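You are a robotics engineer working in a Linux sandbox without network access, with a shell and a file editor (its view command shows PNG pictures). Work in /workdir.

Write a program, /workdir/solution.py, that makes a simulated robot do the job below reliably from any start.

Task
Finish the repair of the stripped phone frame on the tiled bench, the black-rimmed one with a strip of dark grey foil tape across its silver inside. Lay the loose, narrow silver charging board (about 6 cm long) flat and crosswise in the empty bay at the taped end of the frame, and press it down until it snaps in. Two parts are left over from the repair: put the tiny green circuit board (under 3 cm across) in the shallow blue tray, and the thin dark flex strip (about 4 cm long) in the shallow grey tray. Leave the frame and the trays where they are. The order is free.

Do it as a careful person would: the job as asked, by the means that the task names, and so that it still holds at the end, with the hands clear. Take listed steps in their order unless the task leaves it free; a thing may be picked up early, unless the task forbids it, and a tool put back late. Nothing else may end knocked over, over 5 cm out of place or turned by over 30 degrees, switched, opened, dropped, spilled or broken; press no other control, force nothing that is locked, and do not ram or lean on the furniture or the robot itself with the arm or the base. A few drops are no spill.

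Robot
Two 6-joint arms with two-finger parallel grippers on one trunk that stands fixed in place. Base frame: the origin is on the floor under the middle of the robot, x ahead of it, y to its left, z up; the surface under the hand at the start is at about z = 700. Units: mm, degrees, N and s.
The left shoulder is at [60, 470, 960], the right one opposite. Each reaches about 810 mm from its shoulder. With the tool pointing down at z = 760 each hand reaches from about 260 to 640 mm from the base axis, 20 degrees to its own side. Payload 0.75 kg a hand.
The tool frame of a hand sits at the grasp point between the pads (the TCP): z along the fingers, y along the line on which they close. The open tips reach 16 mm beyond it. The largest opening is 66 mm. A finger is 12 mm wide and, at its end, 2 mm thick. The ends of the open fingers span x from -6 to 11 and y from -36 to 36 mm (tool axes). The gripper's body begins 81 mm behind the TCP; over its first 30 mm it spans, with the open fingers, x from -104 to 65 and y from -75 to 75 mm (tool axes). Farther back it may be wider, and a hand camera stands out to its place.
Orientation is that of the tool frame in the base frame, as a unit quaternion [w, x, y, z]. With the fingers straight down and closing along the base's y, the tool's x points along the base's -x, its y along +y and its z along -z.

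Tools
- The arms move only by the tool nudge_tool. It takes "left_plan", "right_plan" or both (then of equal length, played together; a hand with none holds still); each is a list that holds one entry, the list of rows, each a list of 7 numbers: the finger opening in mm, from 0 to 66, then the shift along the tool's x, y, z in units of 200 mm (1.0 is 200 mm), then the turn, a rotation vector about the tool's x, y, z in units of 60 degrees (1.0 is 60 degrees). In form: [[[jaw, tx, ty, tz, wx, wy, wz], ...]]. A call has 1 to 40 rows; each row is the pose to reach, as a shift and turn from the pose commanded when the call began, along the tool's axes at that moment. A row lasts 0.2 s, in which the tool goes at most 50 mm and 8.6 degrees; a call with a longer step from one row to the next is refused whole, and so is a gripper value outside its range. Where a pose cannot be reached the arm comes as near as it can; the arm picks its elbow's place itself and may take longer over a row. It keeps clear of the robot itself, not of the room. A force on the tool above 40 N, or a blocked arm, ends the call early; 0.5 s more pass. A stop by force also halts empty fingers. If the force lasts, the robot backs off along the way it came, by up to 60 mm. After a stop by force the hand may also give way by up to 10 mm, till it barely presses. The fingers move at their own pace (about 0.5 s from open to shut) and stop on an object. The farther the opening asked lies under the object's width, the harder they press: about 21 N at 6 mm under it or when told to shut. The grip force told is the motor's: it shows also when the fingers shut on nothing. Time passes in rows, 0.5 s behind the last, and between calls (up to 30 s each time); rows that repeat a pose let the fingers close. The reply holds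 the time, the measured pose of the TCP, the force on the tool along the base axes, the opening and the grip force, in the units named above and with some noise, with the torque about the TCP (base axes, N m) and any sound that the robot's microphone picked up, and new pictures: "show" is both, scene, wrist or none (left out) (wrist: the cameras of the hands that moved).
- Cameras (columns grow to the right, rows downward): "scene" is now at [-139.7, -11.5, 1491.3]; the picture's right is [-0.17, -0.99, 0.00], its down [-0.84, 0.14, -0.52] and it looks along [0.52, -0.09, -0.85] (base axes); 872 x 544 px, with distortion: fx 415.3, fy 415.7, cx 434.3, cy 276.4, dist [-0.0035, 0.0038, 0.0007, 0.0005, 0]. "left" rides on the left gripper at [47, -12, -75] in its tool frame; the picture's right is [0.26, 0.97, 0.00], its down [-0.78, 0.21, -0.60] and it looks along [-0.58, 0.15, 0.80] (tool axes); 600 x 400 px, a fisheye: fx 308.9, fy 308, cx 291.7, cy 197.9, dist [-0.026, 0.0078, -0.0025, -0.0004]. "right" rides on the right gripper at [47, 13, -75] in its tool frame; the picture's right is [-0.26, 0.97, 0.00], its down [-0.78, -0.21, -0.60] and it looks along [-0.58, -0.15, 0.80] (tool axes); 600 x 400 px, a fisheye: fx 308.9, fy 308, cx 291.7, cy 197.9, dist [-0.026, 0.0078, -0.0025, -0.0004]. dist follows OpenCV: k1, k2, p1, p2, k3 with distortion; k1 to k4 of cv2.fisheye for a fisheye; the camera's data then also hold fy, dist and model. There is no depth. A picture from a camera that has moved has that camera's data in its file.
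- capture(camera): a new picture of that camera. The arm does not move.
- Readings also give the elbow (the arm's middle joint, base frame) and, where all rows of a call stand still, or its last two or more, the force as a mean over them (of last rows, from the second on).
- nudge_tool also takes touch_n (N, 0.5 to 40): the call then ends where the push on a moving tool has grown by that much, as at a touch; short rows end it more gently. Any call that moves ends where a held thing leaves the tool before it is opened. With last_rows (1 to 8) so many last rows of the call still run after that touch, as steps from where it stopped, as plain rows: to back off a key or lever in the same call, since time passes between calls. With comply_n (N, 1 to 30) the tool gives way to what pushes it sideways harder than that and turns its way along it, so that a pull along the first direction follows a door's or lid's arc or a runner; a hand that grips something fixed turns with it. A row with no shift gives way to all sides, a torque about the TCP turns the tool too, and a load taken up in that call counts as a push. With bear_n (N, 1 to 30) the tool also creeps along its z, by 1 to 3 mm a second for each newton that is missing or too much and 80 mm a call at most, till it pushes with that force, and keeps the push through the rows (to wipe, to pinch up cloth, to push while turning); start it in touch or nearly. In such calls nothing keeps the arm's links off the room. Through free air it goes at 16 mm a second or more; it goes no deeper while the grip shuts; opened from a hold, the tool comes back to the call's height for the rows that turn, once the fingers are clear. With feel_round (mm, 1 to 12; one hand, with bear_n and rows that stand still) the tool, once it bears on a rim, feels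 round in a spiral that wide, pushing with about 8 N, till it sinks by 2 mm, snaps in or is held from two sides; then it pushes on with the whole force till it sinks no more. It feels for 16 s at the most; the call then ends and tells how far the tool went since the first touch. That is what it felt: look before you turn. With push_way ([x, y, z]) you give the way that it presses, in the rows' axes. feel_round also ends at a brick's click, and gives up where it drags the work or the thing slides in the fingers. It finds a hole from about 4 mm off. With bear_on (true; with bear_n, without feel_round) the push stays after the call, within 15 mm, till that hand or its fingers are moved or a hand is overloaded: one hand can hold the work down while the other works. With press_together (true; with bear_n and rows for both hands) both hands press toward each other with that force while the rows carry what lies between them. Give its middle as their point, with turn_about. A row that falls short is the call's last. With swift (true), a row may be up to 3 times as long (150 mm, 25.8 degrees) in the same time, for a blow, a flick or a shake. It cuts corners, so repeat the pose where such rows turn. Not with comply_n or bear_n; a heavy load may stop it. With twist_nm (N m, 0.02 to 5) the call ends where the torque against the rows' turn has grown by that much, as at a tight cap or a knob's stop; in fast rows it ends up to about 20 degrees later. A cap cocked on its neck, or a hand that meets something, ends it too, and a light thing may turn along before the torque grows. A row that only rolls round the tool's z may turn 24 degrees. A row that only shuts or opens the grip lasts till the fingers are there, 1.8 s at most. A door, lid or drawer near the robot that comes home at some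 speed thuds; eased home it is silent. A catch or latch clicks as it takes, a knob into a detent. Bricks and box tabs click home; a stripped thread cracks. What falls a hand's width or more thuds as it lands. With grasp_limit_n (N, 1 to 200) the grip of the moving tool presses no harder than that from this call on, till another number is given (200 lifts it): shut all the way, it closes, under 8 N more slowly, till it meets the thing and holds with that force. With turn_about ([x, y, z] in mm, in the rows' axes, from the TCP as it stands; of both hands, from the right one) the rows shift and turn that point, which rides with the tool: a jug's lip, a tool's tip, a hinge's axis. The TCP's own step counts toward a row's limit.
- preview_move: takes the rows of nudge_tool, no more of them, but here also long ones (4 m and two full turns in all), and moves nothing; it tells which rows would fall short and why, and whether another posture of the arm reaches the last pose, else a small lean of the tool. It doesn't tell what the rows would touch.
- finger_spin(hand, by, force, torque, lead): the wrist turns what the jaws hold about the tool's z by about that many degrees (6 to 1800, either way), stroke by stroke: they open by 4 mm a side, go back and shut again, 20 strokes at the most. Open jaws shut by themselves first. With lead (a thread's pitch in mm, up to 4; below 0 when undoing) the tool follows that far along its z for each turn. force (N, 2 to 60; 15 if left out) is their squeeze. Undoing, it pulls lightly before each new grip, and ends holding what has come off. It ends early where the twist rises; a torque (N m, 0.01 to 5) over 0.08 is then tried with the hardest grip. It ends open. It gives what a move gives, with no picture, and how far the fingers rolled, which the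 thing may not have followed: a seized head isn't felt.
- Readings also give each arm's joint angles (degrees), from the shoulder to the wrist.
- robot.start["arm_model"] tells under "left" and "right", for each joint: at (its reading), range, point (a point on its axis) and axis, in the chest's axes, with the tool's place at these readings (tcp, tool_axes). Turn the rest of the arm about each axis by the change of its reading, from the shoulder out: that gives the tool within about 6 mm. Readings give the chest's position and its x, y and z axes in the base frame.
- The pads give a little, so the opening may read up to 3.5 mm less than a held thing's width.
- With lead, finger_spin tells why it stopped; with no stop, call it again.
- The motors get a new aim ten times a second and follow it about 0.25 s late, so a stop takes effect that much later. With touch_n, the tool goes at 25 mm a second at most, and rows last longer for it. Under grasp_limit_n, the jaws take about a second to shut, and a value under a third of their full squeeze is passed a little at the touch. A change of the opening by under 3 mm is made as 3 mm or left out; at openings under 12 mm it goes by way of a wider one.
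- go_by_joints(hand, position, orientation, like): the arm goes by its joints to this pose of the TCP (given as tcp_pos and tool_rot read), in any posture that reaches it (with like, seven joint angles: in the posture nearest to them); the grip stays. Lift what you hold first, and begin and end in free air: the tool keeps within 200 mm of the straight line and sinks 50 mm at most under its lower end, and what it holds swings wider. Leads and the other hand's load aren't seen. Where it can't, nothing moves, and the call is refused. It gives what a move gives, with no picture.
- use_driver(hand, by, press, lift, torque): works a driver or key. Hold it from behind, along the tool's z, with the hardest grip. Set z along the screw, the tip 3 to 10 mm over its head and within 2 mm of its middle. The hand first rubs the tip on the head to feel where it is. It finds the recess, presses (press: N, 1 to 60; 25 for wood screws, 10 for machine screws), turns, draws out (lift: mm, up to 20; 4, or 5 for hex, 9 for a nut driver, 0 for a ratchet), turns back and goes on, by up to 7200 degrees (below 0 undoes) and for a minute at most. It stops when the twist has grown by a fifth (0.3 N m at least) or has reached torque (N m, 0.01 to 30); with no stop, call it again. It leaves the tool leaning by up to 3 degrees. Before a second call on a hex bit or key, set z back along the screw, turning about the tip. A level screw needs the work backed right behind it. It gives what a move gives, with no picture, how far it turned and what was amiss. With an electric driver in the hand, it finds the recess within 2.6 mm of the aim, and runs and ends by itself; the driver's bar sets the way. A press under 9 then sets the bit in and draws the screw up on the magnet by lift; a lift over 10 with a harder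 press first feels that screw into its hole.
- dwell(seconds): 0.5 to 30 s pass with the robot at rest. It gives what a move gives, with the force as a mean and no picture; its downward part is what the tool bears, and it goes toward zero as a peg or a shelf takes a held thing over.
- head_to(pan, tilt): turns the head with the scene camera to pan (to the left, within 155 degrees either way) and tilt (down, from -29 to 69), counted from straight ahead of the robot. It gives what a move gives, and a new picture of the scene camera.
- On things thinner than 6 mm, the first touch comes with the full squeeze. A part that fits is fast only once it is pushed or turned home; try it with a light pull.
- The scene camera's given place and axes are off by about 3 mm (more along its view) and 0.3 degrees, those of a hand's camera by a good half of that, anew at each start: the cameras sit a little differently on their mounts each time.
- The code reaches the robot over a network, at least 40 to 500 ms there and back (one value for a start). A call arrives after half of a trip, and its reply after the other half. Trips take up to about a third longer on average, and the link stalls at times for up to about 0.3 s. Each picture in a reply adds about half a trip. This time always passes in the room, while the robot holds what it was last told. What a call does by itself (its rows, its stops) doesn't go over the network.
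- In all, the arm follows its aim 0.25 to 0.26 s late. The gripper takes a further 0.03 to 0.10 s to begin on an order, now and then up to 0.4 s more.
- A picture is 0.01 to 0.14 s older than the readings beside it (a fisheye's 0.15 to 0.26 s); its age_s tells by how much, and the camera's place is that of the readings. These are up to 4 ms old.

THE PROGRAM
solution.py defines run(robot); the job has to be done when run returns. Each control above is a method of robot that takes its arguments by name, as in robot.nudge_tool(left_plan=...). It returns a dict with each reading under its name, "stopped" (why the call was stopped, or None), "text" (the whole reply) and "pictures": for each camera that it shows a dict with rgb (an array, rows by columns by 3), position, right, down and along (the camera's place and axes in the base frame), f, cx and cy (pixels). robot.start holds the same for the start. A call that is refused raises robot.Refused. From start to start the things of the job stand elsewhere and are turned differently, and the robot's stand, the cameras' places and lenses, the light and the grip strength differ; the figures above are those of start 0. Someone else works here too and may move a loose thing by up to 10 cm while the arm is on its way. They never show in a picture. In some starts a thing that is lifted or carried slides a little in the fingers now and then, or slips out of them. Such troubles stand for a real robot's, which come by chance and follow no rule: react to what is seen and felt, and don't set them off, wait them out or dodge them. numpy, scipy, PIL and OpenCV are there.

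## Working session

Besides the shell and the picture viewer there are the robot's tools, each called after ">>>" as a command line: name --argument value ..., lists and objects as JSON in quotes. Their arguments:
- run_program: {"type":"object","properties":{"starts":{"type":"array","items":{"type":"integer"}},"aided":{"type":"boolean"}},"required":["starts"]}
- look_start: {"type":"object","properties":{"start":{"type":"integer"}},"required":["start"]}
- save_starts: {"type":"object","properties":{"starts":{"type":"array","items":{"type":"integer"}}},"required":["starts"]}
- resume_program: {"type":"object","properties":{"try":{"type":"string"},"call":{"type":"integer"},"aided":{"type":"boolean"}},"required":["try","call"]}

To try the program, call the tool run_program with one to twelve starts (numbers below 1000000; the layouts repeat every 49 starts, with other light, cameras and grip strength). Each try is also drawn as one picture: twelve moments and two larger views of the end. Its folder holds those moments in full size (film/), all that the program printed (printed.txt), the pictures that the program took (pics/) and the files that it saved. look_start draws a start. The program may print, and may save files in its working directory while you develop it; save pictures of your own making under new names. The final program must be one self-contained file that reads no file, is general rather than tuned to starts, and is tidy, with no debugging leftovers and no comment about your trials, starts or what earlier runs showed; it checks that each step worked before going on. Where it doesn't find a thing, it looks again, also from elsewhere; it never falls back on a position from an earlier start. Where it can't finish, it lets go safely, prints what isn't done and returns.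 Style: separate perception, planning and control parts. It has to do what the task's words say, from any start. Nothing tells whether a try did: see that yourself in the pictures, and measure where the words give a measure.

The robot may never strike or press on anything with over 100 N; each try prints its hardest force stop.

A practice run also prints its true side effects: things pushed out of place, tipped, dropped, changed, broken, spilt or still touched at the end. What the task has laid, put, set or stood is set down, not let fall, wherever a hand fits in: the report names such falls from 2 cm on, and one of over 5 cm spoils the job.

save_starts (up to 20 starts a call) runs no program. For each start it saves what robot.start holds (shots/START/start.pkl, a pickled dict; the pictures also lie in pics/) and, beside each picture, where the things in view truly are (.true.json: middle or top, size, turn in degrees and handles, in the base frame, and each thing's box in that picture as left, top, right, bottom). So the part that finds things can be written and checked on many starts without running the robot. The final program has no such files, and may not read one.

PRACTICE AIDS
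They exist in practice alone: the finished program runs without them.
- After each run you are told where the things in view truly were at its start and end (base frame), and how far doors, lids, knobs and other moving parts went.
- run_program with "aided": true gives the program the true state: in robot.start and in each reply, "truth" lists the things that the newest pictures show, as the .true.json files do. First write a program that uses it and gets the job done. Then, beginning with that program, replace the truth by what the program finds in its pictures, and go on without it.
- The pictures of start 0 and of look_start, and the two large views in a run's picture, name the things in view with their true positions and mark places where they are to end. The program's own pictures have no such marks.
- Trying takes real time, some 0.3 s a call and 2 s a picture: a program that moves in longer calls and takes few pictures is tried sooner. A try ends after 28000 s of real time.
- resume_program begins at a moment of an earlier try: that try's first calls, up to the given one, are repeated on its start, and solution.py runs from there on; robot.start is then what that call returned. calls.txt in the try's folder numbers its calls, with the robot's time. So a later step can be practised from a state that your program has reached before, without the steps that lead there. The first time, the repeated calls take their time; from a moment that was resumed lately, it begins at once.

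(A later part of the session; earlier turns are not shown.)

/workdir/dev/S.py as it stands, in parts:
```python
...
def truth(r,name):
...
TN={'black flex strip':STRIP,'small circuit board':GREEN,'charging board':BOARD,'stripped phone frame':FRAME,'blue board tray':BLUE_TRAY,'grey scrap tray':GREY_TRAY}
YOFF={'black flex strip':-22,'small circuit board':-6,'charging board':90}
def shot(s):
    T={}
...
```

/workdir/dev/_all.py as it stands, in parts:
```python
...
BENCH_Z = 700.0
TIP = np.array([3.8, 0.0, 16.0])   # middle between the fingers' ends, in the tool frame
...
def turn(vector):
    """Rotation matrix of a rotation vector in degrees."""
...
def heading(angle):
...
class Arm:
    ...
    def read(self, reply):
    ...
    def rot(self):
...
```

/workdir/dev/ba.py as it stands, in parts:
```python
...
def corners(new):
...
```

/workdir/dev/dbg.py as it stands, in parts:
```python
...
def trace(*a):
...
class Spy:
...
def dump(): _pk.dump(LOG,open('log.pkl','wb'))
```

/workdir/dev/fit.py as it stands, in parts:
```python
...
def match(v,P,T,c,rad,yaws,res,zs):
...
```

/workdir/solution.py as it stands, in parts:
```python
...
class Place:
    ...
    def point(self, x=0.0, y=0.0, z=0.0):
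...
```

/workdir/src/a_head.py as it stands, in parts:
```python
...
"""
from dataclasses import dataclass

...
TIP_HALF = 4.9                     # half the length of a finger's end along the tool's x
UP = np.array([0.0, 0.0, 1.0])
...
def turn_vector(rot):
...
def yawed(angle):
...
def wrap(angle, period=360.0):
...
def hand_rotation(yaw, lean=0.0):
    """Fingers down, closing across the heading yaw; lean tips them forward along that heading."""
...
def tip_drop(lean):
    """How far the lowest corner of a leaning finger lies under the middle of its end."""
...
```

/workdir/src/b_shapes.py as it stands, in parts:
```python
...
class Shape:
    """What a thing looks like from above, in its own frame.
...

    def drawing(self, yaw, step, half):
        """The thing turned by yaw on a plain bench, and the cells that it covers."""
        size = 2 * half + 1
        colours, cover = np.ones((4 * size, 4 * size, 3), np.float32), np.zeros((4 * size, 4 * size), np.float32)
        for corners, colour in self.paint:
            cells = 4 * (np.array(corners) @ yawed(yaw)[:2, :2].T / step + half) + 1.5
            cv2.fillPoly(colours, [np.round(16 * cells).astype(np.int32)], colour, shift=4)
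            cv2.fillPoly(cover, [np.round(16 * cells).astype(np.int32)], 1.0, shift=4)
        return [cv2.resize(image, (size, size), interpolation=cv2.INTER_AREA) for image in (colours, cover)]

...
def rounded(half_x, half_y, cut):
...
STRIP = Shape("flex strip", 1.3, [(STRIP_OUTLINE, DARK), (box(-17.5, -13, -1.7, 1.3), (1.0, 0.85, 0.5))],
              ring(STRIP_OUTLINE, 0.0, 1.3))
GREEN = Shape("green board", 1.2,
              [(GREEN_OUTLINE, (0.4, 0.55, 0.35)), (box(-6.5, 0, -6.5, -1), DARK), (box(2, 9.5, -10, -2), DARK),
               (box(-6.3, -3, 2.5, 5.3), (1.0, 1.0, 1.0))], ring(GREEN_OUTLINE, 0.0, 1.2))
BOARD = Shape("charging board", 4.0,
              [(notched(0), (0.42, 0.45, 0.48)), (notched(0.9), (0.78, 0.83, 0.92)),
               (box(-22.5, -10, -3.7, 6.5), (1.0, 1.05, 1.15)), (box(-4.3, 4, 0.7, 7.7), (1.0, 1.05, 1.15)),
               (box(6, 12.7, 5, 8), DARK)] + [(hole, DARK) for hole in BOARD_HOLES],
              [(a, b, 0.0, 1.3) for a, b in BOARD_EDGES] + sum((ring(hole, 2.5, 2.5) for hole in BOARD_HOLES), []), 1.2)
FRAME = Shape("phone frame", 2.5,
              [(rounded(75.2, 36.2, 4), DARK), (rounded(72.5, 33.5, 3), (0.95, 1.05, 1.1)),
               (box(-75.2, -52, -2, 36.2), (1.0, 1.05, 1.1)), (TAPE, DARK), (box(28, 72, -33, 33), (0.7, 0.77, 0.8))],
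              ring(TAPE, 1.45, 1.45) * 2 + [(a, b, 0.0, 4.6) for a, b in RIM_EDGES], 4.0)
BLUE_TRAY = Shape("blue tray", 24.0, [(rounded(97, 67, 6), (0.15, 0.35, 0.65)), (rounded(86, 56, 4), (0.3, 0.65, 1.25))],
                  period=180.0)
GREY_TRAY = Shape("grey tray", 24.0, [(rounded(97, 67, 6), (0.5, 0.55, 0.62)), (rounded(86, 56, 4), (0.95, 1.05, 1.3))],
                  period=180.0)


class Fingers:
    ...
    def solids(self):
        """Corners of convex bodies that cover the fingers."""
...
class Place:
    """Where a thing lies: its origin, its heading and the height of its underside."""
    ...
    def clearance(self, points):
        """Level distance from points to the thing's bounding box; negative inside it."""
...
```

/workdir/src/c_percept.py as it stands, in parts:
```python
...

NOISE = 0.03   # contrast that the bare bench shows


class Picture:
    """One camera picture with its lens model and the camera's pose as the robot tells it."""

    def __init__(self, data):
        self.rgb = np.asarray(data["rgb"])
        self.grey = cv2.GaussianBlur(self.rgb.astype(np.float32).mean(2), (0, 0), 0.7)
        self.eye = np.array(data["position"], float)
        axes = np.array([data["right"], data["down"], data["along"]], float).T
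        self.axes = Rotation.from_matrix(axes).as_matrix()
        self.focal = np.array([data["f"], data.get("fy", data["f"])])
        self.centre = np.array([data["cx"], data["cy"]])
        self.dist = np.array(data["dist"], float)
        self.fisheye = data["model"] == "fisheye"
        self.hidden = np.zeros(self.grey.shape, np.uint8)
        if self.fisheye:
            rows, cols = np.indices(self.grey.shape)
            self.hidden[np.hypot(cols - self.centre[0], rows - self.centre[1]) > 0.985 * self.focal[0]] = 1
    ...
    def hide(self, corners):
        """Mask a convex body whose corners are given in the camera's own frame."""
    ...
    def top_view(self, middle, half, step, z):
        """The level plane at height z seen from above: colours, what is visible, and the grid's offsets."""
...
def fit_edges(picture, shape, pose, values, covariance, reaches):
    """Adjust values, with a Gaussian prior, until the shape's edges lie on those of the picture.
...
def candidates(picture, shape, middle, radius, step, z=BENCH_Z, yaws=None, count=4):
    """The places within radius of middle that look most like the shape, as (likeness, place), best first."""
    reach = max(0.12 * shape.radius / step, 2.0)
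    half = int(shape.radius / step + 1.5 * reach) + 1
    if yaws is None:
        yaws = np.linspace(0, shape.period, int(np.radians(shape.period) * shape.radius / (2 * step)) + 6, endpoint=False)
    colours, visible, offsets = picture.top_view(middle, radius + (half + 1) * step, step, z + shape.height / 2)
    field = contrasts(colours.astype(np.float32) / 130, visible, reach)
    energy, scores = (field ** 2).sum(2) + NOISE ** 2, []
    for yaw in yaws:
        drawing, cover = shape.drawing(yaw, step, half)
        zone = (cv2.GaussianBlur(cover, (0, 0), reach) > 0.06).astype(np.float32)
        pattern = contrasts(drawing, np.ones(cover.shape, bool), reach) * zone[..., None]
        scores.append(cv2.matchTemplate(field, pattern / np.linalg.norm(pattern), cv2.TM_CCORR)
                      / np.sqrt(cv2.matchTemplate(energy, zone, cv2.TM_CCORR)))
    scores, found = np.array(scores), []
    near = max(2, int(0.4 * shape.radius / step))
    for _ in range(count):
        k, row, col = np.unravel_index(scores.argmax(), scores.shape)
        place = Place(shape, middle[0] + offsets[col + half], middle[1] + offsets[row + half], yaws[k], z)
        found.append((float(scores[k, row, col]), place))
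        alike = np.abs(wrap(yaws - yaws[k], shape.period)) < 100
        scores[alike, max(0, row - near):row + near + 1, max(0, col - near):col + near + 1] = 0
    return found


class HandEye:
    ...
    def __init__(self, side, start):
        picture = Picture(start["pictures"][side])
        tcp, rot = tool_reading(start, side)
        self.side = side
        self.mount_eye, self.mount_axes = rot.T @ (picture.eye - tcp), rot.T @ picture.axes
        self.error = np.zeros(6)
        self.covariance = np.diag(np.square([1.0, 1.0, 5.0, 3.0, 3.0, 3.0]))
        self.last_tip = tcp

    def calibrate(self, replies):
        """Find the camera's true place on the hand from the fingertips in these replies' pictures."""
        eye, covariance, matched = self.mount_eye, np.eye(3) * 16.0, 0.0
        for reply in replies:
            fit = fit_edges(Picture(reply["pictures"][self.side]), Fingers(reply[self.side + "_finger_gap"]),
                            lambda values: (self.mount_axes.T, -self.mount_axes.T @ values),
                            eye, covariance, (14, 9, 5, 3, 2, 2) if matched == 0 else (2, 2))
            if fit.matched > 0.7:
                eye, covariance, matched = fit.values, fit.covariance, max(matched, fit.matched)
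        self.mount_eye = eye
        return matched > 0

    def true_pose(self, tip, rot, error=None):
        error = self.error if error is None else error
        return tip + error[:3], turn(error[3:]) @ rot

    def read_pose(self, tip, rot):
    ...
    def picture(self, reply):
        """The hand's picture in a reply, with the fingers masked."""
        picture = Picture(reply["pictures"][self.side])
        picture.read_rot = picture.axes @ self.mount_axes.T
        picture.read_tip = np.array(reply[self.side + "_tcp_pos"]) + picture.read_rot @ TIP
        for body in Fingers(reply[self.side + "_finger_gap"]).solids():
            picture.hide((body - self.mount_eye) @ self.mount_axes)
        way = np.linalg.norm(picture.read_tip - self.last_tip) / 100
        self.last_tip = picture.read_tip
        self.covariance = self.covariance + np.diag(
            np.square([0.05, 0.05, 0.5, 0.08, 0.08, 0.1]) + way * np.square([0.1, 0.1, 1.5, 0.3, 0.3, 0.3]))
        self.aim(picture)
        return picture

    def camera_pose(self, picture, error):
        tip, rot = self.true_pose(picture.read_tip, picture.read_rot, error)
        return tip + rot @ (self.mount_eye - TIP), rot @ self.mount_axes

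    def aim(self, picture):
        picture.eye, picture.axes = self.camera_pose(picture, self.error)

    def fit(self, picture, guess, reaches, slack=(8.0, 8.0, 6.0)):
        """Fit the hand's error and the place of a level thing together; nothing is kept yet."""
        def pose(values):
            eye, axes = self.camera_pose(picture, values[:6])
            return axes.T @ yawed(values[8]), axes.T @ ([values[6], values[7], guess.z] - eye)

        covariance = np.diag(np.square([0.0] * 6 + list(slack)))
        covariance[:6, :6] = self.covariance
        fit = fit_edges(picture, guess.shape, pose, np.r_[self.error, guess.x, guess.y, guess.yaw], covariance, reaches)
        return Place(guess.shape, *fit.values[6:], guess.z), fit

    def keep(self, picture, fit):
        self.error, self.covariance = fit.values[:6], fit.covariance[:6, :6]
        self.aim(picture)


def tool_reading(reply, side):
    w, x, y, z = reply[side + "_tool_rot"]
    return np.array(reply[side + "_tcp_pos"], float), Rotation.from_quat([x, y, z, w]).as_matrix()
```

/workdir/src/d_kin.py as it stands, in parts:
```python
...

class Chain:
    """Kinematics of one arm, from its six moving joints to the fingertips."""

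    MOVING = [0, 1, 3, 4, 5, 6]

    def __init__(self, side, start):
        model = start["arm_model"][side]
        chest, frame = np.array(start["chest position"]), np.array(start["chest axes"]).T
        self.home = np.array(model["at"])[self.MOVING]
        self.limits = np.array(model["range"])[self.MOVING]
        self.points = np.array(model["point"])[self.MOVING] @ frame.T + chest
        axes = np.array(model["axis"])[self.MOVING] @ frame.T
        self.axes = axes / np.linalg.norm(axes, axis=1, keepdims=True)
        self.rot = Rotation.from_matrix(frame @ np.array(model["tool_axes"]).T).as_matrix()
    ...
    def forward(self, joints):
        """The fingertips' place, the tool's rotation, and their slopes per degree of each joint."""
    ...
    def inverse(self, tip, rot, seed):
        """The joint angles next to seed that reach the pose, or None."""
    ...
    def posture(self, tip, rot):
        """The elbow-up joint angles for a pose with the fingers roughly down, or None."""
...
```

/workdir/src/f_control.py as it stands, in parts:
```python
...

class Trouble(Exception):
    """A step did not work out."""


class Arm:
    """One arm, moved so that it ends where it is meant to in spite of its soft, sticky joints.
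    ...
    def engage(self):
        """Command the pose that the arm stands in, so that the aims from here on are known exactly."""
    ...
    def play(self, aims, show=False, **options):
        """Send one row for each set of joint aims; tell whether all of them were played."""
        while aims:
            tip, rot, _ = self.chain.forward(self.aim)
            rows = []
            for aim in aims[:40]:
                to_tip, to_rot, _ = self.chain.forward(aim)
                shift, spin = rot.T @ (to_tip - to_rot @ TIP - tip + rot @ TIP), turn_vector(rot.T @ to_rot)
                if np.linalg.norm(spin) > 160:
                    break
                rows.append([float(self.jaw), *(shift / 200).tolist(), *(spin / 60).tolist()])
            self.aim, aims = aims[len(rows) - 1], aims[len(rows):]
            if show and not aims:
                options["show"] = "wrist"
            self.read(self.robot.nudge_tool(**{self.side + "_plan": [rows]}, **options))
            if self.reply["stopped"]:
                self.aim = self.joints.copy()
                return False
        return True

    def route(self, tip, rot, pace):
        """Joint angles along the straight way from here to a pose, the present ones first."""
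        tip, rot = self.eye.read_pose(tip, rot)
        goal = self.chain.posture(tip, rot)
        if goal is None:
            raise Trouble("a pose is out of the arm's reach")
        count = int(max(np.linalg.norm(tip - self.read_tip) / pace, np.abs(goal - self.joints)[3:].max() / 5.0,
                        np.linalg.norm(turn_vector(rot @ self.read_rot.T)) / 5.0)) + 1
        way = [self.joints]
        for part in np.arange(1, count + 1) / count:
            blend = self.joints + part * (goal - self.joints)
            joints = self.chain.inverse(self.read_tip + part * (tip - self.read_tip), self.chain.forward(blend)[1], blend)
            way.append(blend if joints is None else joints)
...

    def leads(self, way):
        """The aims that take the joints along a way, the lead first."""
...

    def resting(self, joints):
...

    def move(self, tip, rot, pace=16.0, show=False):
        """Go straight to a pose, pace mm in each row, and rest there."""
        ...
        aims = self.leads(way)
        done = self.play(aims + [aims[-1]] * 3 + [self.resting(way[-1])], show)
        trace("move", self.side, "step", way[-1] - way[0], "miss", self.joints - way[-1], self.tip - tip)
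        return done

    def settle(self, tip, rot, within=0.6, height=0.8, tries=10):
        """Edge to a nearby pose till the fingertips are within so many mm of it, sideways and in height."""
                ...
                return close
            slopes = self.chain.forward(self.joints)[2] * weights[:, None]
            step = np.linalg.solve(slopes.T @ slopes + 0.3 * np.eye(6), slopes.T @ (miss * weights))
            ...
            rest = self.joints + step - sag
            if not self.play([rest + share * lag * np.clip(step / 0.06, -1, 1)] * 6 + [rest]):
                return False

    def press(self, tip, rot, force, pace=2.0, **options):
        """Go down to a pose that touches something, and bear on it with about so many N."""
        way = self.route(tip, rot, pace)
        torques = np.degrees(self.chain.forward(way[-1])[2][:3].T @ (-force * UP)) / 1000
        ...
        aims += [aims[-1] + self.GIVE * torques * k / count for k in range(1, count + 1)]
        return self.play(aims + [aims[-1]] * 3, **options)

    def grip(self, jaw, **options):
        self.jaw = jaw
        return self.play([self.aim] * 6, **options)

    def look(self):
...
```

```bash
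cd /workdir && grep -h engaged runs/009_*/say.txt; python3 - <<'E'
s=open('src/c_percept.py').read()
a=s.index("    def calibrate(self, replies):"); b=s.index("    def true_pose(")
s=s[:a]+'''    def calibrate(self, picture, gap):
        """Find the camera's true place on the hand from the wide open fingertips; the best picture counts."""
        fit = fit_edges(picture, Fingers(gap), lambda values: (self.mount_axes.T, -self.mount_axes.T @ values),
                        self.given_eye, np.eye(3) * 16.0, (14, 9, 5, 3, 2, 2))
        if fit.matched > self.calibration:
            self.mount_eye, self.calibration = fit.values, fit.matched

'''+s[b:]
s=s.replace('''        self.mount_eye, self.mount_axes = rot.T @ (picture.eye - tcp), rot.T @ picture.axes
''','''        self.given_eye, self.mount_axes = rot.T @ (picture.eye - tcp), rot.T @ picture.axes
        self.mount_eye, self.calibration = self.given_eye, 0.5
        self.calibrate(picture, start[side + "_finger_gap"])
''')
s=s.replace('''        picture = Picture(reply["pictures"][self.side])
        picture.read_rot''','''        picture, gap = Picture(reply["pictures"][self.side]), reply[self.side + "_finger_gap"]
        if gap > 60 and self.calibration < 0.8:
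            self.calibrate(picture, gap)
        picture.read_rot''')
s=s.replace('''for body in Fingers(reply[self.side + "_finger_gap"]).solids():''','''for body in Fingers(gap).solids():''')
s=s.replace('''        self.aim(picture)


def tool_reading''','''        self.aim(picture)

    def locate(self, picture, known, radius):
        """Where a thing lies now, given where it was last seen; None if the picture does not show it."""
        shape, sign = known.shape, SIGNS[known.shape]
        found = candidates(picture, shape, known.origin, radius, sign.step, known.z, count=3)
        found = [place for likeness, place in found if likeness > sign.likeness]
        if not len(shape.spots):
            return found[0] if found else None
        fits = [self.fit(picture, guess, (6, 4, 3, 2, 1.5, 1.5)) for guess in found + [known]]
        place, fit = max(fits, key=lambda pair: pair[1].matched * pair[1].seen)
        trace("locate", place, "likeness", [round(x, 2) for x, _ in candidates(picture, shape, place.origin, 3, sign.step, known.z, count=1)], "seen", fit.seen, "matched", fit.matched, fit.values[2:5], np.sqrt(np.diag(fit.covariance))[2:5])
        if fit.matched < sign.matched or fit.seen < 0.4:
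            return None
        self.keep(picture, fit)
        return place

    def held(self, picture, shape, rot, origin):
        """Refine the pose of a held thing, given in the tool's axes from the fingertips, and mask it; or None."""
        def in_hand(values):
            return turn(values[3:]) @ rot, turn(values[3:]) @ origin + values[:3]

        def in_camera(values):
            facing, at = in_hand(values)
            return self.mount_axes.T @ facing, self.mount_axes.T @ (at + TIP - self.mount_eye)

        fit = fit_edges(picture, shape, in_camera, np.zeros(6), np.diag(np.square([3.0, 2.0, 1.0, 4.0, 4.0, 4.0])),
                        (10, 7, 4, 3, 2, 1.5, 1.5))
        trace("held", fit.values, np.sqrt(np.diag(fit.covariance)), "seen", fit.seen, "matched", fit.matched)
        facing, at = in_camera(fit.values)
        picture.hide(shape.corners() @ facing.T + at)
        return in_hand(fit.values) if fit.matched > 0.55 else None


def survey(picture):
    """The likely places of each thing in a picture of the head camera, best first."""
    likely = {}
    for shape in (BLUE_TRAY, GREY_TRAY, FRAME, GREEN, STRIP, BOARD):
        sign = SIGNS[shape]
        found = candidates(picture, shape, WORK_MIDDLE, WORK_RADIUS, sign.far_step, count=3 if shape in LARGE else 12)
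        taken = [places[0] for other, places in likely.items() if places and other in LARGE]
        trace("survey", [(round(a, 2), round(p.x), round(p.y)) for a, p in found[:5]])
        likely[shape] = [place for likeness, place in found
                         if likeness > sign.far_likeness and WORK_X[0] < place.x < WORK_X[1]
                         and all(other.clearance(place.origin) > 0 for other in taken)
                         and (shape in LARGE or lies_free(picture, place))][:3]
    return likely


def lies_free(picture, place):
    """Whether the bright bench shows on most sides of a place."""
    around = np.array([place.origin + (place.shape.radius + 6) * heading(angle) for angle in range(0, 360, 15)])
    colours, _, _ = picture.top_view(WORK_MIDDLE, 200, 10.0, BENCH_Z)
    brightness = picture.colours(around).mean(1)
    return (brightness > 0.5 * np.percentile(colours.mean(2), 70)).sum() > 0.7 * len(around)


def find_cans(picture):
    """The places of upright red cans in a picture of the head camera."""
    votes = []
    for height in np.linspace(5, CAN.height - 20, 8):
        colours, visible, offsets = picture.top_view(WORK_MIDDLE, 620, 6.0, BENCH_Z + height)
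        votes.append(visible & (colours[..., 0] > 1.8 * colours[..., 1:].max(2) + 5))
    score, cans = cv2.blur(np.mean(votes, 0), (7, 7)), []
    while score.max() > 0.35 and len(cans) < 3:
        row, col = np.unravel_index(score.argmax(), score.shape)
        cans.append(Place(CAN, WORK_MIDDLE[0] + offsets[col], WORK_MIDDLE[1] + offsets[row], 0.0))
        cv2.circle(score, (int(col), int(row)), 25, 0.0, -1)
    return cans


def tool_reading''')
s=s.replace('''NOISE = 0.03   # contrast that the bare bench shows
''','''NOISE = 0.03   # contrast that the bare bench shows
WORK_MIDDLE, WORK_RADIUS, WORK_X = np.array([420.0, 0.0]), 460.0, (190.0, 680.0)


@dataclass(frozen=True)
class Sign:
    """How a thing is told: the grid step and least likeness for a hand camera and for the head camera,
    and the least share of its edges that must match."""
    step: float
    likeness: float
    far_step: float
    far_likeness: float
    matched: float = 0.0


SIGNS = {STRIP: Sign(1.0, 0.5, 2.0, 0.55, 0.65), GREEN: Sign(1.0, 0.5, 2.0, 0.5, 0.65), BOARD: Sign(1.0, 0.35, 2.0, 0.3, 0.68),
         FRAME: Sign(2.0, 0.35, 3.0, 0.5, 0.55), BLUE_TRAY: Sign(4.0, 0.35, 5.0, 0.45), GREY_TRAY: Sign(4.0, 0.35, 5.0, 0.4)}
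LARGE = (BLUE_TRAY, GREY_TRAY, FRAME)
''')
open('src/c_percept.py','w').write(s)

s=open('src/b_shapes.py').read()
s=s.replace('''    def drawing(self''','''    def corners(self):
        return np.array([(x, y, z) for x, y in self.outline for z in (0.0, self.height)])

    def drawing(self''')
s=s.replace('''                  period=180.0)


class Fingers''','''                  period=180.0)
CAN = Shape("can", 136.0, [(rounded(27, 27, 12), (0.8, 0.2, 0.2))])


class Fingers''')
s=s.replace('FRAME = Shape("phone frame", 2.5,','FRAME = Shape("phone frame", 4.6,')
open('src/b_shapes.py','w').write(s)
s=open('src/c_percept.py').read()
s=s.replace("z + shape.height / 2)","z + 0.4 * shape.height)")
open('src/c_percept.py','w').write(s)
E
cat > dev/t4.py <<'E'
from S import *
import time
for s in range(20):
    st,T=shot(s); pic=Picture(st['pictures']['scene']); t0=time.time()
    L=survey(pic); c=T.get('empty red can'); C=find_cans(pic)
    o=[]
    for n,sh in TN.items():
        t=T.get(n); d=[round(float(np.hypot(p.x-t['centre'][0],p.y-t['centre'][1]))) for p in L[sh]] if t else '?'
        o.append(f'{sh.name.split()[0]}{d}')
    print(s,*o,'can',c and c['centre'][:2],[(p.x,p.y) for p in C],round(time.time()-t0,1))
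E
python3 dev/t4.py | sed 's/np.float64//g'
```

```text
[2] engaged [-0.02  0.24 -0.01  0.01  0.13 -0.02] time: 0.9
[79] engaged [-0.19  0.2  -0.07  0.16  0.03 -0.22] time: 169.3
[2] engaged [ 0.05  0.21  0.05 -0.14 -0.08  0.06] time: 0.8
[59] engaged [-0.11  0.16 -0.    0.12  0.04 -0.13] time: 97.0
0 flex[12] green[5] charging[8] phone[11, 86] blue[7] grey[14] can [666.0, 404.0] [((642.0), (402.0))] 6.3
1 flex[5, 6, 336] green[7, 7] charging[7, 517, 167] phone[6, 78] blue[11] grey[8] can [566.0, 404.0] [((558.0), (408.0))] 6.4
2 flex[4, 3, 228] green[4] charging[4, 464, 470] phone[4, 78, 374] blue[6] grey[6, 56] can [566.0, 354.0] [((552.0), (348.0))] 6.0
3 flex[4, 4] green[5] charging[6, 415, 478] phone[5, 73] blue[5] grey[7] can [566.0, 504.0] [((558.0), (498.0))] 6.5
4 flex[4, 9] green[2] charging[2] phone[2] blue[4] grey[5] can [616.0, 454.0] [((606.0), (450.0))] 6.9
5 flex[6, 12] green[2] charging[4, 492, 171] phone[5, 74] blue[7] grey[6] can [566.0, 354.0] [((552.0), (354.0))] 7.0
6 flex[7, 10, 233] green[11] charging[7, 145, 556] phone[6, 72] blue[14] grey[6] can None [((564.0), (414.0))] 6.6
7 flex[2, 7] green[3] charging[4, 297, 383] phone[4, 76] blue[7] grey[4] can [566.0, 404.0] [((552.0), (408.0))] 7.3
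8 flex[6, 235, 3] green[10] charging[8, 463, 462] phone[7, 81] blue[17] grey[5] can [566.0, 454.0] [((558.0), (462.0))] 7.0
9 flex[3, 273] green[7] charging[4, 494, 490] phone[3, 73] blue[10] grey[2, 50] can [566.0, 354.0] [((558.0), (354.0))] 7.1
10 flex[1, 6] green[5] charging[2, 299, 165] phone[4, 79] blue[9] grey[2] can [566.0, 454.0] [((552.0), (450.0))] 6.5
11 flex[3, 8] green[5] charging[3, 171, 176] phone[1, 75, 440] blue[9] grey[4, 125] can [616.0, 454.0] [((606.0), (456.0))] 6.5
12 flex[6, 11] green[2] charging[3, 472, 327] phone[3, 77] blue[0] grey[4] can [616.0, 354.0] [((606.0), (354.0))] 6.5
13 flex[4, 7, 218] green[6] charging[6, 495, 474] phone[6, 71, 428] blue[14] grey[4] can [566.0, 404.0] [((558.0), (408.0))] 7.0
14 flex[4, 198, 4] green[11] charging[6, 210, 152] phone[7, 83] blue[12] grey[5] can [516.0, 404.0] [((510.0), (402.0))] 7.0
15 flex[6, 3, 246] green[6] charging[3, 126] phone[3, 79] blue[6] grey[6] can [566.0, 354.0] [((546.0), (354.0))] 7.0
16 flex[9, 163, 12] green[9] charging[11, 524, 517] phone[11, 69] blue[15] grey[7] can [616.0, 454.0] [((618.0), (462.0))] 6.7
17 flex[8, 142, 12] green[9] charging[8, 395, 480] phone[8, 72, 355] blue[9] grey[8, 62] can [566.0, 354.0] [((546.0), (354.0))] 6.4
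18 flex[1] green[4] charging[0, 167, 148] phone[0, 77] blue[10] grey[2] can [566.0, 354.0] [((552.0), (354.0))] 6.6
19 flex[6] green[4] charging[3] phone[2, 75] blue[7] grey[0] can [516.0, 354.0] [((504.0), (354.0))] 6.1
```

```bash
cd /workdir && sed -i 's/np.linspace(5, CAN.height - 20, 8)/np.linspace(-10, CAN.height - 26, 8)/' src/c_percept.py && cat >> src/d_kin.py <<'E'
E
python3 - <<'E'
s=open('src/d_kin.py').read()
s=s.rstrip('\n')+'''

    def straight(self, joints, tip, rot, pace=16.0):
        """Joint angles along the fingertips' straight way to a pose, the given ones first."""
        goal = self.posture(tip, rot)
        if goal is None:
            raise Trouble("a pose is out of the arm's reach")
        start, facing, _ = self.forward(joints)
        count = int(max(np.linalg.norm(tip - start) / pace, np.abs(goal - joints)[3:].max() / 5.0,
                        np.linalg.norm(turn_vector(rot @ facing.T)) / 5.0)) + 1
        way = [joints]
        for part in np.arange(1, count + 1) / count:
            blend = joints + part * (goal - joints)
            exact = self.inverse(start + part * (tip - start), self.forward(blend)[1], blend)
            way.append(blend if exact is None else exact)
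        return np.array(way)

    def stretch(self, tip, rot):
        """The distance from the shoulder to the wrist."""
        return np.linalg.norm(tip - self.WRIST * rot[:, 2] - self.shoulder)

    def spare(self, tip, rot):
        """How many degrees the joint nearest to a limit has left in a pose; negative out of reach."""
        joints = self.posture(tip, rot)
        return -1.0 if joints is None else min((joints - self.limits[:, 0]).min(), (self.limits[:, 1] - joints).min())


'''
s=s.replace('''    MOVING = [0, 1, 3, 4, 5, 6]
''','''    MOVING = [0, 1, 3, 4, 5, 6]
    WRIST = 200.0   # from the wrist to the fingertips
''')
s=s.replace('''class Chain:''','''class Trouble(Exception):
    """A step did not work out."""


class Chain:''')
open('src/d_kin.py','w').write(s)
E
cat > src/e_plan.py <<'E'
@dataclass(frozen=True)
class Grip:
    """A way to pinch a thing, in its own frame: where the fingers stand, the hand's heading,
    and the width and the height of what lies between them."""
    x: float
    y: float
    z: float
    yaw: float
    width: float
    depth: float
    cost: float = 0.0


GRIPS = {STRIP: [Grip(0.0, 0.0, 0.0, -0.5, 5.8, 1.3)],
         GREEN: [Grip(5.1, -1.3, 0.0, 0.0, 22.6, 1.2), Grip(-1.1, -1.5, 0.0, 90.0, 26.9, 1.2, 0.5)],
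         BOARD: [Grip(0.0, 4.0, 1.5, 90.0, 8.2, 2.5), Grip(0.0, 4.0, 1.5, 0.0, 7.0, 2.5)]}
BAY = (-62.5, -0.1, 1.5)   # the middle of the bay's floor, in the frame's own axes
TRAY_FLOOR = 2.0
PLATFORM_X, PLATFORM_Z = 176.0, 834.0   # the front edge of the robot's stand
MAX_STRETCH = 588.0


@dataclass(frozen=True)
class Hold:
    """Which arm takes a thing by which grip, how the hand is turned to it and how far it leans."""
    side: str
    grip: Grip
    flip: float
    lean: float

    @property
    def jaw(self):
        return self.grip.width + 9.0

    def pose(self, place):
        """The fingertips' place and the tool's rotation when the thing lies at place."""
        grip, yaw = self.grip, place.yaw + self.grip.yaw + self.flip
        bite = grip.depth / max(np.tan(np.radians(abs(self.lean))), 1e-3)
        ahead = np.sign(self.lean) * max(0.0, TIP_HALF - bite / 2)
        return place.point(grip.x, grip.y, grip.z + tip_drop(self.lean)) + ahead * heading(yaw), hand_rotation(yaw, self.lean)


def hand_points(jaw):
    """Points on the outside of the hand, in the tool's axes from the fingertips."""
    fingers = [(x, side * (jaw / 2 + out), -back) for side in (1, -1)
               for back, half, thick in ((0, 5, 2), (8, 7, 6), (16, 9, 10), (24, 12, 13), (50, 22, 23), (80, 34, 33))
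               for x in (-half, half) for out in (0, thick)]
    body = [(x, y, -97) for x in (-32, 25) for y in (-75, -25, 25, 75)]
    body += [(x, y, -97) for x in (-108, -70) for y in (-40, 0, 40)] + [(62, y, -78) for y in (-30, 0, 30)]
    return np.array(fingers + body, float)


class World:
    """Where things were last seen, and the room that they leave."""

    def __init__(self):
        self.places, self.cans = {}, []

    def room(self, points, ignore=()):
        """The least distance from points to anything but the bench, less what is unsure about it."""
        x, z = points[:, 0], points[:, 2]
        gaps = [np.maximum(x - PLATFORM_X, z - PLATFORM_Z) - 12]
        gaps += [np.maximum(can.clearance(points) - 15, z - can.z - CAN.height - 8) for can in self.cans]
        for shape, place in self.places.items():
            if shape not in ignore:
                level = place.clearance(points)
                if shape in (BLUE_TRAY, GREY_TRAY):
                    level = np.abs(level + 6) - 6
                gaps.append(np.maximum(level, z - place.z - shape.height))
        return float(np.min(gaps))

    def strain(self, chain, hold, place, ignore):
        """What speaks against a hold at a place: a stretched arm and little room; infinite if it cannot be."""
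        tip, rot = hold.pose(place)
        stretch = max(chain.stretch(tip + lift * UP, rot) for lift in (0, 40))
        if stretch > MAX_STRETCH:
            return np.inf
        room = self.room(tip + hand_points(hold.jaw + 6) @ rot.T, ignore)
        return np.inf if room < -2 else (max(0, stretch - 535) / 22) ** 2 + (max(0, 15 - room) / 5) ** 2


def plan_transfer(world, chains, place, goals, ignore=(), tried=()):
    """The best hold for taking a thing from place to one of the goals, given as (cost, place), and that goal.

    Holds that were tried in vain count as dearer. Gives None if there is no way.
    """
    options, ignore = [], (place.shape, *ignore)
    for side, grip, flip, lean in product(chains, GRIPS[place.shape], (0.0, 180.0), range(-30, 31, 5)):
        hold = Hold(side, grip, flip, lean)
        cost = grip.cost + (lean / 12) ** 2 + world.strain(chains[side], hold, place, ignore[:1])
        cost += sum(2.0 for old in tried if (old.side, old.grip, old.flip) == (side, grip, flip))
        if cost < np.inf and (spare := chains[side].spare(*hold.pose(place))) > 6:
            options.append((cost + 20 / spare, hold))
    best = (np.inf, None)
    for cost, hold in sorted(options, key=lambda option: option[0]):
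        if cost < best[0]:
            more, goal = plan_goal(world, chains[hold.side], hold, place, goals, ignore)
            best = min(best, (cost + more, (hold, goal)), key=lambda option: option[0])
    return best[1]


def plan_goal(world, chain, hold, place, goals, ignore):
    """The cheapest of the goals for a thing that is held so and comes from place, as (cost, goal)."""
    options = [(cost + world.strain(chain, hold, goal, ignore) + abs(wrap(goal.yaw - place.yaw)) / 180, goal) for cost, goal in goals]
    for cost, goal in sorted(options, key=lambda option: option[0]):
        if cost < np.inf and (spare := chain.spare(*hold.pose(goal))) > 6:
            return cost + 20 / spare, goal
    return np.inf, None


def tray_goals(part, tray):
    """Places for a part well inside a tray; the middle costs least."""
    return [(np.hypot(x / 50, y / 25) ** 2, Place(part, *tray.point(x, y)[:2], yaw, tray.z + TRAY_FLOOR))
            for x, y, yaw in product((-40, 0, 40), (-15, 0, 15), range(0, 360, 30))]


def bay_place(frame, way=90.0):
    """Where the charging board belongs: crosswise in the bay, its socket toward the frame's end."""
    x, y, z = frame.point(*BAY)
    return Place(BOARD, x, y, frame.yaw + way, z)


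def plan_travel(world, chain, joints, tip, rot, height, points, ignore):
    """The corners of a way to a pose, crossing at the lowest height from height on that leaves room for points."""
    start, facing, _ = chain.forward(joints)
    for level in height + np.array([0, 25, 60, 110, 160]):
        corners = [(np.r_[start[:2], max(start[2], level)], facing), (np.r_[tip[:2], max(tip[2], level)], rot)]
        begin = chain.posture(*corners[0])
        poses = map(chain.forward, chain.straight(joints if begin is None else begin, *corners[1]))
        if all(world.room(at + points @ turned.T, ignore) > 3 for at, turned, _ in poses):
            break
    return corners + [(tip, rot)]


E
sed -i 's/^from dataclasses import dataclass/from dataclasses import dataclass\nfrom itertools import product/' src/a_head.py
python3 - <<'E'
s=open('src/f_control.py').read()
s=s.replace('''class Trouble(Exception):
    """A step did not work out."""


''','')
a=s.index("    def route("); b=s.index("    def leads(")
s=s[:a]+'''    def route(self, tip, rot, pace):
        return self.chain.straight(self.joints, *self.eye.read_pose(tip, rot), pace)

'''+s[b:]
s=s.replace('''            if self.reply["stopped"]:
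                self.aim = self.joints.copy()
                return False
        return True
''','''            stop = self.reply["stopped"]
            if stop:
                self.engage()
                raise Trouble(f"the {self.side} arm was stopped: {stop}")
''')
s=s.replace('"""Send one row for each set of joint aims; tell whether all of them were played."""','"""Send one row for each set of joint aims."""')
s=s.replace('''        done = self.play(aims + [aims[-1]] * 3 + [self.resting(way[-1])], show)
        trace("move", self.side, "step", way[-1] - way[0], "miss", self.joints - way[-1], self.tip - tip)
        return done
''','''        self.play(aims + [aims[-1]] * 3 + [self.resting(way[-1])])
        trace("move", self.side, tip, "miss", self.tip - tip)
''').replace("def move(self, tip, rot, pace=16.0, show=False):","def move(self, tip, rot, pace=16.0):")
s=s.replace('''            if not self.play([rest + share * lag * np.clip(step / 0.06, -1, 1)] * 6 + [rest]):
                return False
''','''            self.play([rest + share * lag * np.clip(step / 0.06, -1, 1)] * 6 + [rest])
''')
s=s.replace("        return self.play(aims + [aims[-1]] * 3, **options)","        self.play(aims + [aims[-1]] * 3, **options)")
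s=s.replace("        return self.play([self.aim] * 6, **options)","        self.play([self.aim] * 6, **options)")
open('src/f_control.py','w').write(s)
E
cat > src/g_job.py <<'E'
# ------------------------------------------------------------------ the job

CARRY_Z = BENCH_Z + 42    # the fingertips' height while they carry: clear of the trays, and no higher
CRUISE_Z = BENCH_Z + 70   # and while they are empty
SIDES = {"left": 1, "right": -1}


class Job:
    """The steps of the repair, each checked by what the cameras and the fingers tell."""

    def __init__(self, robot):
        self.robot, self.world = robot, World()
        self.arms = {side: Arm(robot, side) for side in SIDES}
        self.chains = {side: arm.chain for side, arm in self.arms.items()}
        self.tried = {shape: [] for shape in GRIPS}
        for arm in self.arms.values():
            arm.engage()

    def travel(self, arm, tip, rot, load=None):
        """Go to a pose over whatever lies between; load is the shape that the hand carries."""
        points = hand_points(max(arm.jaw, arm.gap))
        corners = plan_travel(self.world, arm.chain, arm.joints, tip, rot, CARRY_Z if load else CRUISE_Z, points, (load,))
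        for corner, facing in corners:
            if np.linalg.norm(corner - arm.tip) > 6 or np.linalg.norm(turn_vector(facing @ arm.rot.T)) > 8:
                arm.move(corner, facing, 10.0 if load else 20.0)

    def park(self, arm):
        """Take a hand out of the other one's way and out of the head camera's view."""
        spot = np.array([380.0, SIDES[arm.side] * 260.0, BENCH_Z + 340])
        if np.linalg.norm(arm.tip - spot) > 30:
            if arm.tip[2] < BENCH_Z + 160:
                arm.move(np.r_[arm.tip[:2], BENCH_Z + 170], arm.rot, 20.0)
            arm.move(spot, hand_rotation(0), 30.0)

    def take_turn(self, side):
        for other in self.arms.values():
            if other.side != side:
                self.park(other)
        return self.arms[side]

    def overview(self, pan=0.0):
        """Look over the bench with the head camera; give each thing's likely places."""
        for arm in self.arms.values():
            self.park(arm)
        picture = Picture(self.robot.head_to(pan=pan, tilt=54.0)["pictures"]["scene"])
        self.world.cans = find_cans(picture) or self.world.cans
        return survey(picture)

    def see(self, arm, shape, radius, picture=None):
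        """Find a thing again in the hand's picture, within radius of where it was."""
        place = arm.eye.locate(picture or arm.look(), self.world.places[shape], radius)
        if place is None:
            raise Trouble(f"the {shape.name} is not where it was")
        self.world.places[shape] = place
        return place

    def pick(self, part, goals, ignore=()):
        """Pinch a part and lift it, with a hold that suits one of the goals; give the hold and that goal."""
        for _ in range(4):
            planned = self.world.places[part]
            plan = plan_transfer(self.world, self.chains, planned, goals, ignore, self.tried[part])
            if plan is None:
                raise Trouble(f"neither hand can take the {part.name} to its place")
            hold, goal = plan
            trace("PLAN", hold, goal)
            arm = self.take_turn(hold.side)
            tip, rot = hold.pose(planned)
            arm.jaw = 66.0
            self.travel(arm, tip + 40 * UP, rot)
            place = self.see(arm, part, 130)
            if np.linalg.norm(place.origin - planned.origin) < 25 and abs(wrap(place.yaw - planned.yaw)) < 15:
                break
        else:
            raise Trouble(f"the {part.name} does not stay in its place")
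        self.tried[part].append(hold)
        arm.jaw = hold.jaw
        tip, rot = hold.pose(place)
        arm.move(tip + 16 * UP, rot, 8.0)
        tip, rot = hold.pose(self.see(arm, part, 12))
        arm.move(tip + 5 * UP, rot, 4.0)
        for _ in range(4):
            tip, rot = hold.pose(self.see(arm, part, 5))
            if arm.is_at(tip + 3.5 * UP, rot, 1.0, 1.5):
                break
            arm.settle(tip + 3.5 * UP, rot, 0.7, 1.2)
        arm.press(tip, rot, 3.0)
        trace("down", arm.tip - tip, turn_vector(arm.rot @ rot.T), arm.force)
        arm.grip(0.0, grasp_limit_n=10, show=True)
        trace("shut", arm.gap, arm.tip - tip, arm.force)
        arm.move(tip + 12 * UP, rot, 3.0)
        trace("lifted", arm.gap)
        if not hold.grip.width - 4 < arm.gap < hold.grip.width + 3:
            raise Trouble(f"the fingers missed the {part.name}")
        return hold, goal


E
python3 - <<'E'
s=open('/workdir/src/f_control.py').read()
a=s.index("    def settle("); b=s.index("            slopes = self.chain.forward")
s=s[:a]+'''    def miss(self, tip, rot):
        return np.r_[tip - self.tip, turn_vector(rot @ self.rot.T)]

    def is_at(self, tip, rot, within, height):
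        """Whether the hand is within so many mm and degrees of a pose, and within height of its height."""
        miss = self.miss(tip, rot)
        return np.hypot(*miss[:2]) < within and abs(miss[2]) < height and np.abs(miss[3:]).max() < within + 0.2

    def settle(self, tip, rot, within, height):
        """Edge toward a nearby pose till the hand is there."""
        weights = np.array([1.0, 1.0, 1.0, 0.8, 0.8, 0.8])
        share, last = np.full(6, 0.75), np.zeros(6)
        for attempt in range(8):
            if self.is_at(tip, rot, within, height):
                break
            miss = self.miss(tip, rot)
'''+s[b:]
s=s.replace('''[rest])

    def press''','''[rest])
        trace("settled", attempt, self.miss(tip, rot))

    def press''')
open('/workdir/src/f_control.py','w').write(s)
E
cat > dev/e4.py <<'E'
def run(robot):
    robot=Spy(robot)
    try: main(robot)
    finally: dump()
def tr(A,name='charging board'):
    t=truth(A.reply,name); return t and (t['centre'],t['yaw'],t['tilt'],t['foot_top_z'])
def main(robot):
    J=Job(robot)
    J.world.places={k:v[0] for k,v in J.overview().items() if v}
    trace(*J.world.places.values(),*J.world.cans)
    hold,goal=J.pick(BOARD,[(0,bay_place(J.world.places[FRAME]))],(FRAME,))
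    A=J.arms[hold.side]; pl=J.world.places[BOARD]; tip,rot=hold.pose(pl)
    inrot,inat=rot.T@yawed(pl.yaw),rot.T@(pl.origin-tip)
    pic=A.look(); trace(tr(A)); inrot,inat=A.eye.held(pic,BOARD,inrot,inat) or (inrot,inat)
    def over(h):
        g=bay_place(J.world.places[FRAME]); rot=yawed(g.yaw)@inrot.T
        return g.origin+h*UP-rot@inat,rot
    J.travel(A,*over(32),BOARD)
    for h,rad in ((14,40),(6,6),(5,4),(5,4),(None,4)):
        pic=A.look(); trace(tr(A),tr(A,'stripped phone frame')); inrot,inat=A.eye.held(pic,BOARD,inrot,inat) or (inrot,inat)
        J.see(A,FRAME,rad,pic); trace('miss',A.miss(*over(0)))
        if h is None: break
        if h>5: A.move(*over(h),4.0)
        else: A.settle(*over(h),0.4,1.0)
    for f in (2,6,10,15,20,25,30):
        A.press(*over(0),f); trace(A.reply['text'])
        pic=A.look(); A.eye.held(pic,BOARD,inrot,inat); trace('F',f,A.force,'miss',A.miss(*over(0)),A.gap,tr(A))
    A.play([A.resting(A.joints)]*4)
    A.grip(hold.jaw,show=True); A.move(A.tip+30*UP,A.rot,5.0); A.grip(66,show=True); trace(tr(A)); trace(A.reply['truth'])
E
cat > build.sh <<'E'
#!/bin/sh
cd /workdir; cat src/[a-g]_*.py dev/dbg.py $1 > solution.py; python3 -m py_compile solution.py
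E
chmod +x build.sh; ./build.sh dev/e4.py; cat > dev/t4.py <<'E'
from S import *
import time
for s in range(20):
    st,T=shot(s); W=World(); ch={k:Chain(k,st) for k in ('left','right')}
    for n,sh in TN.items():
        t=T.get(n); W.places[sh]=Place(sh,*t['centre'][:2],t['yaw']+YOFF.get(n,0))
    b=W.places[BOARD]; W.cans=[Place(CAN,b.x+196,b.y+324,0)]; o=[]; t0=time.time()
    for part,goals,ig in ((STRIP,tray_goals(STRIP,W.places[GREY_TRAY]),()),(GREEN,tray_goals(GREEN,W.places[BLUE_TRAY]),()),(BOARD,[(0,bay_place(W.places[FRAME]))],(FRAME,))):
        p=plan_transfer(W,ch,W.places[part],goals,ig)
        if p is None: o.append('NONE'); continue
        h,g=p; c=ch[h.side]
        o.append(f'{h.side[0]} g{GRIPS[part].index(h.grip)} lean{h.lean:3d} {c.stretch(*h.pose(W.places[part])):.0f}/{c.stretch(*h.pose(g)):.0f} q6 {c.posture(*h.pose(W.places[part]))[5]:4.0f}/{c.posture(*h.pose(g))[5]:4.0f}')
    print(s,' | '.join(o),round(time.time()-t0,1))
E
python3 dev/t4.py
```

```text
0 r g0 lean -5 438/530 q6  140/ 135 | l g0 lean  0 380/506 q6   87/  91 | l g0 lean-15 533/567 q6  118/-118 1.4
1 r g0 lean  0 334/435 q6    7/ -16 | l g0 lean  0 433/534 q6  142/ 123 | l g0 lean-10 472/550 q6  130/-150 1.1
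2 r g0 lean  0 379/423 q6  -83/-102 | l g0 lean -5 410/518 q6  143/ 121 | r g0 lean-15 552/526 q6  138/ -25 1.0
3 r g0 lean  0 394/428 q6  132/ 124 | l g0 lean  0 363/483 q6 -126/-125 | l g0 lean  0 426/525 q6  132/-142 1.3
4 r g0 lean  5 466/523 q6  -11/ -35 | l g1 lean -5 411/536 q6 -147/-149 | l g1 lean-10 471/538 q6 -124/-133 0.8
5 r g0 lean  0 349/459 q6  -83/-100 | l g0 lean -5 433/545 q6  142/ 156 | l g0 lean-25 476/557 q6  107/-139 1.5
6 r g0 lean  0 432/426 q6 -105/-136 | l g0 lean  0 410/536 q6   95/  93 | l g1 lean 20 544/553 q6 -141/  -1 1.0
7 r g0 lean  0 379/433 q6  108/  90 | l g0 lean  0 343/478 q6  -15/ -32 | l g0 lean -5 485/537 q6  136/-153 0.9
8 r g0 lean  0 446/501 q6  138/ 121 | l g0 lean  0 383/493 q6   70/  55 | l g1 lean-25 413/553 q6  -78/ 143 1.2
9 r g0 lean  0 284/392 q6   27/  13 | l g0 lean  0 439/528 q6  144/ 128 | r g0 lean-15 552/499 q6  138/  66 1.3
10 r g0 lean  0 426/528 q6  -89/-114 | l g0 lean  0 357/485 q6  120/ 122 | l g1 lean-20 420/563 q6  -93/ 128 1.1
11 r g0 lean  5 380/492 q6   10/ -12 | l g0 lean  0 390/511 q6 -137/-154 | l g1 lean-20 547/575 q6   33/-152 1.1
12 r g0 lean  0 318/449 q6  -37/ -41 | l g0 lean 10 450/542 q6  113/   4 | r g0 lean-20 571/560 q6  130/  71 1.3
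13 r g0 lean  0 372/424 q6   70/  50 | l g0 lean -5 418/449 q6  -92/-110 | NONE 0.6
14 r g0 lean  0 399/417 q6   63/  28 | l g0 lean -5 334/540 q6   12/   9 | l g1 lean 20 437/551 q6   91/ -22 0.6
15 r g0 lean  5 398/393 q6  104/  87 | l g0 lean  0 394/504 q6  -88/-116 | r g0 lean-15 552/538 q6  138/  41 1.0
16 r g0 lean  0 404/499 q6  -74/ -97 | l g0 lean  5 400/514 q6   21/  -4 | l g1 lean 20 548/564 q6 -147/ -42 1.4
17 r g0 lean  0 331/406 q6   11/ -16 | l g0 lean  5 474/540 q6   90/  40 | r g0 lean-15 552/457 q6  138/ -18 0.9
18 r g0 lean  0 331/435 q6   57/  17 | l g0 lean  0 393/496 q6   89/  94 | r g0 lean-20 540/543 q6  132/ 140 1.0
19 r g0 lean  0 300/417 q6   30/  17 | l g1 lean -5 460/470 q6   60/  33 | r g0 lean-10 540/487 q6  147/  76 0.5
```

>>> run_program --starts '[3]' --aided true

```text
start 3: the program crashed; ended at 125 s after 44 calls; force stops 0; side effects: phone frame is still touched; charging board is still touched; picture: runs/012_start3/film.png
truly, at the start (base frame, mm): stripped phone frame middle [425.0, 24.0, 703.0], turned -17.0 degrees; small circuit board middle [371.0, 284.0, 701.0], turned -152.0 degrees; board tray top [500.0, 270.0, 702.0], turned -90.0 degrees; black flex strip middle [280.0, -149.0, 701.0], turned 126.0 degrees; scrap tray top [412.0, -234.0, 702.0], turned 3.0 degrees; charging board middle [370.0, 180.0, 702.0], turned -90.0 degrees; blue board tray middle [500.0, 270.0, 712.0], turned -90.0 degrees; foil tape tail middle [394.0, 54.0, 702.0], turned to 0.2 degrees (shut 0.0, open 100.0); foil tape tail middle [390.0, 39.0, 702.0], turned to -0.2 degrees (shut 0.0, open 100.0); near board catch middle [356.0, 12.0, 703.0], slid to -0.0 (shut 0.0, open 1.0); foil tape strip middle [384.0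, 20.0, 702.0], turned -17.0 degrees; empty red can middle [566.0, 504.0, 768.0], turned -132.0 degrees; grey scrap tray middle [412.0, -234.0, 712.0], turned 3.0 degrees; white backlight panel middle [667.0, 376.0, 713.0], turned -128.0 degrees; small ivory phone shell middle [679.0, 351.0, 709.0], turned -95.0 degrees; black phone back cover middle [709.0, 317.0, 702.0], turned -52.0 degrees
truly, at the end (base frame, mm): stripped phone frame middle [425.0, 23.0, 703.0], turned -17.0 degrees; small circuit board middle [371.0, 284.0, 701.0], turned -152.0 degrees; board tray top [500.0, 270.0, 702.0], turned -90.0 degrees; black flex strip middle [280.0, -149.0, 701.0], turned 126.0 degrees; scrap tray top [412.0, -234.0, 702.0], turned 3.0 degrees; charging board middle [366.0, 41.0, 704.0], turned -18.0 degrees; near board catch middle [356.0, 10.0, 703.0], slid to 0.3 (shut 0.0, open 1.0); far board catch middle [375.0, 72.0, 703.0], slid to -0.0 (shut 0.0, open 1.0); foil tape tail middle [390.0, 38.0, 702.0], turned to -0.2 degrees (shut 0.0, open 100.0); foil tape strip middle [384.0, 19.0, 702.0], turned -17.0 degrees; foil tape tail middle [395.0, 53.0, 702.0], turned to 0.2 degrees (shut 0.0, open 100.0); blue board tray middle [500.0, 270.0, 712.0], turned -90.0 degrees; grey scrap tray middle [412.0, -234.0, 712.0], turned 3.0 degrees; narrow charger lead tip middle [593.0, -393.0, 703.0], turned 179.0 degrees; small ivory phone shell middle [679.0, 351.0, 709.0], turned -95.0 degrees; black phone back cover middle [709.0, 317.0, 702.0], turned -52.0 degrees
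truly, parts that move: foil tape tail turns from 0 (shut) to 100 (open) degrees: 0.2 at the start, 0.2 to 0.2 on the way, 0.2 at the end; foil tape tail turns from 0 (shut) to 100 (open) degrees: -0.2 at the start, -0.2 to -0.2 on the way, -0.2 at the end; near board catch slides from 0 (shut) to 1 (open) mm: -0 at the start, -0 to 0.7 on the way, 0.3 at the end; far board catch slides from 0 (shut) to 1 (open) mm: -0 at the start, -0 to 0.4 on the way, -0 at the end; foil tape tail turns from 0 (shut) to 100 (open) degrees: -0.2 at the start, -0.2 to -0.2 on the way, -0.2 at the end; foil tape tail turns from 0 (shut) to 100 (open) degrees: 0.2 at the start, 0.2 to 0.2 on the way, 0.2 at the end; foil tape tail turns from 0 (shut) to 100 (open) degrees: -0.2 at the start, -0.2 to -0.2 on the way, -0.2 at the end; foil tape tail turns from 0 (shut) to 100 (open) degrees: 0.2 at the start, 0.2 to 0.2 on the way, 0.2 at the end
Traceback (most recent call last):
  File "solution.py", line 1008, in run
    try: main(robot)
         ~~~~^^^^^^^
  File "solution.py", line 1031, in main
    A.press(*over(0),f); trace(A.reply['text'])
    ~~~~~~~^^^^^^^^^^^^
  File "solution.py", line 878, in press
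    self.play(aims + [aims[-1]] * 3, **options)
    ~~~~~~~~~^^^^^^^^^^^^^^^^^^^^^^^^^^^^^^^^^^
  File "solution.py", line 817, in play
    self.read(self.robot.nudge_tool(**{self.side + "_plan": [rows]}, **options))
              ~~~~~~~~~~~~~~~~~~~~~^^^^^^^^^^^^^^^^^^^^^^^^^^^^^^^^^^^^^^^^^^^^
  File "solution.py", line 999, in g
    r=f(**kw); LOG.append((n,kw,r))
Refused: row 1 steps farther than a row can; nothing moved
```

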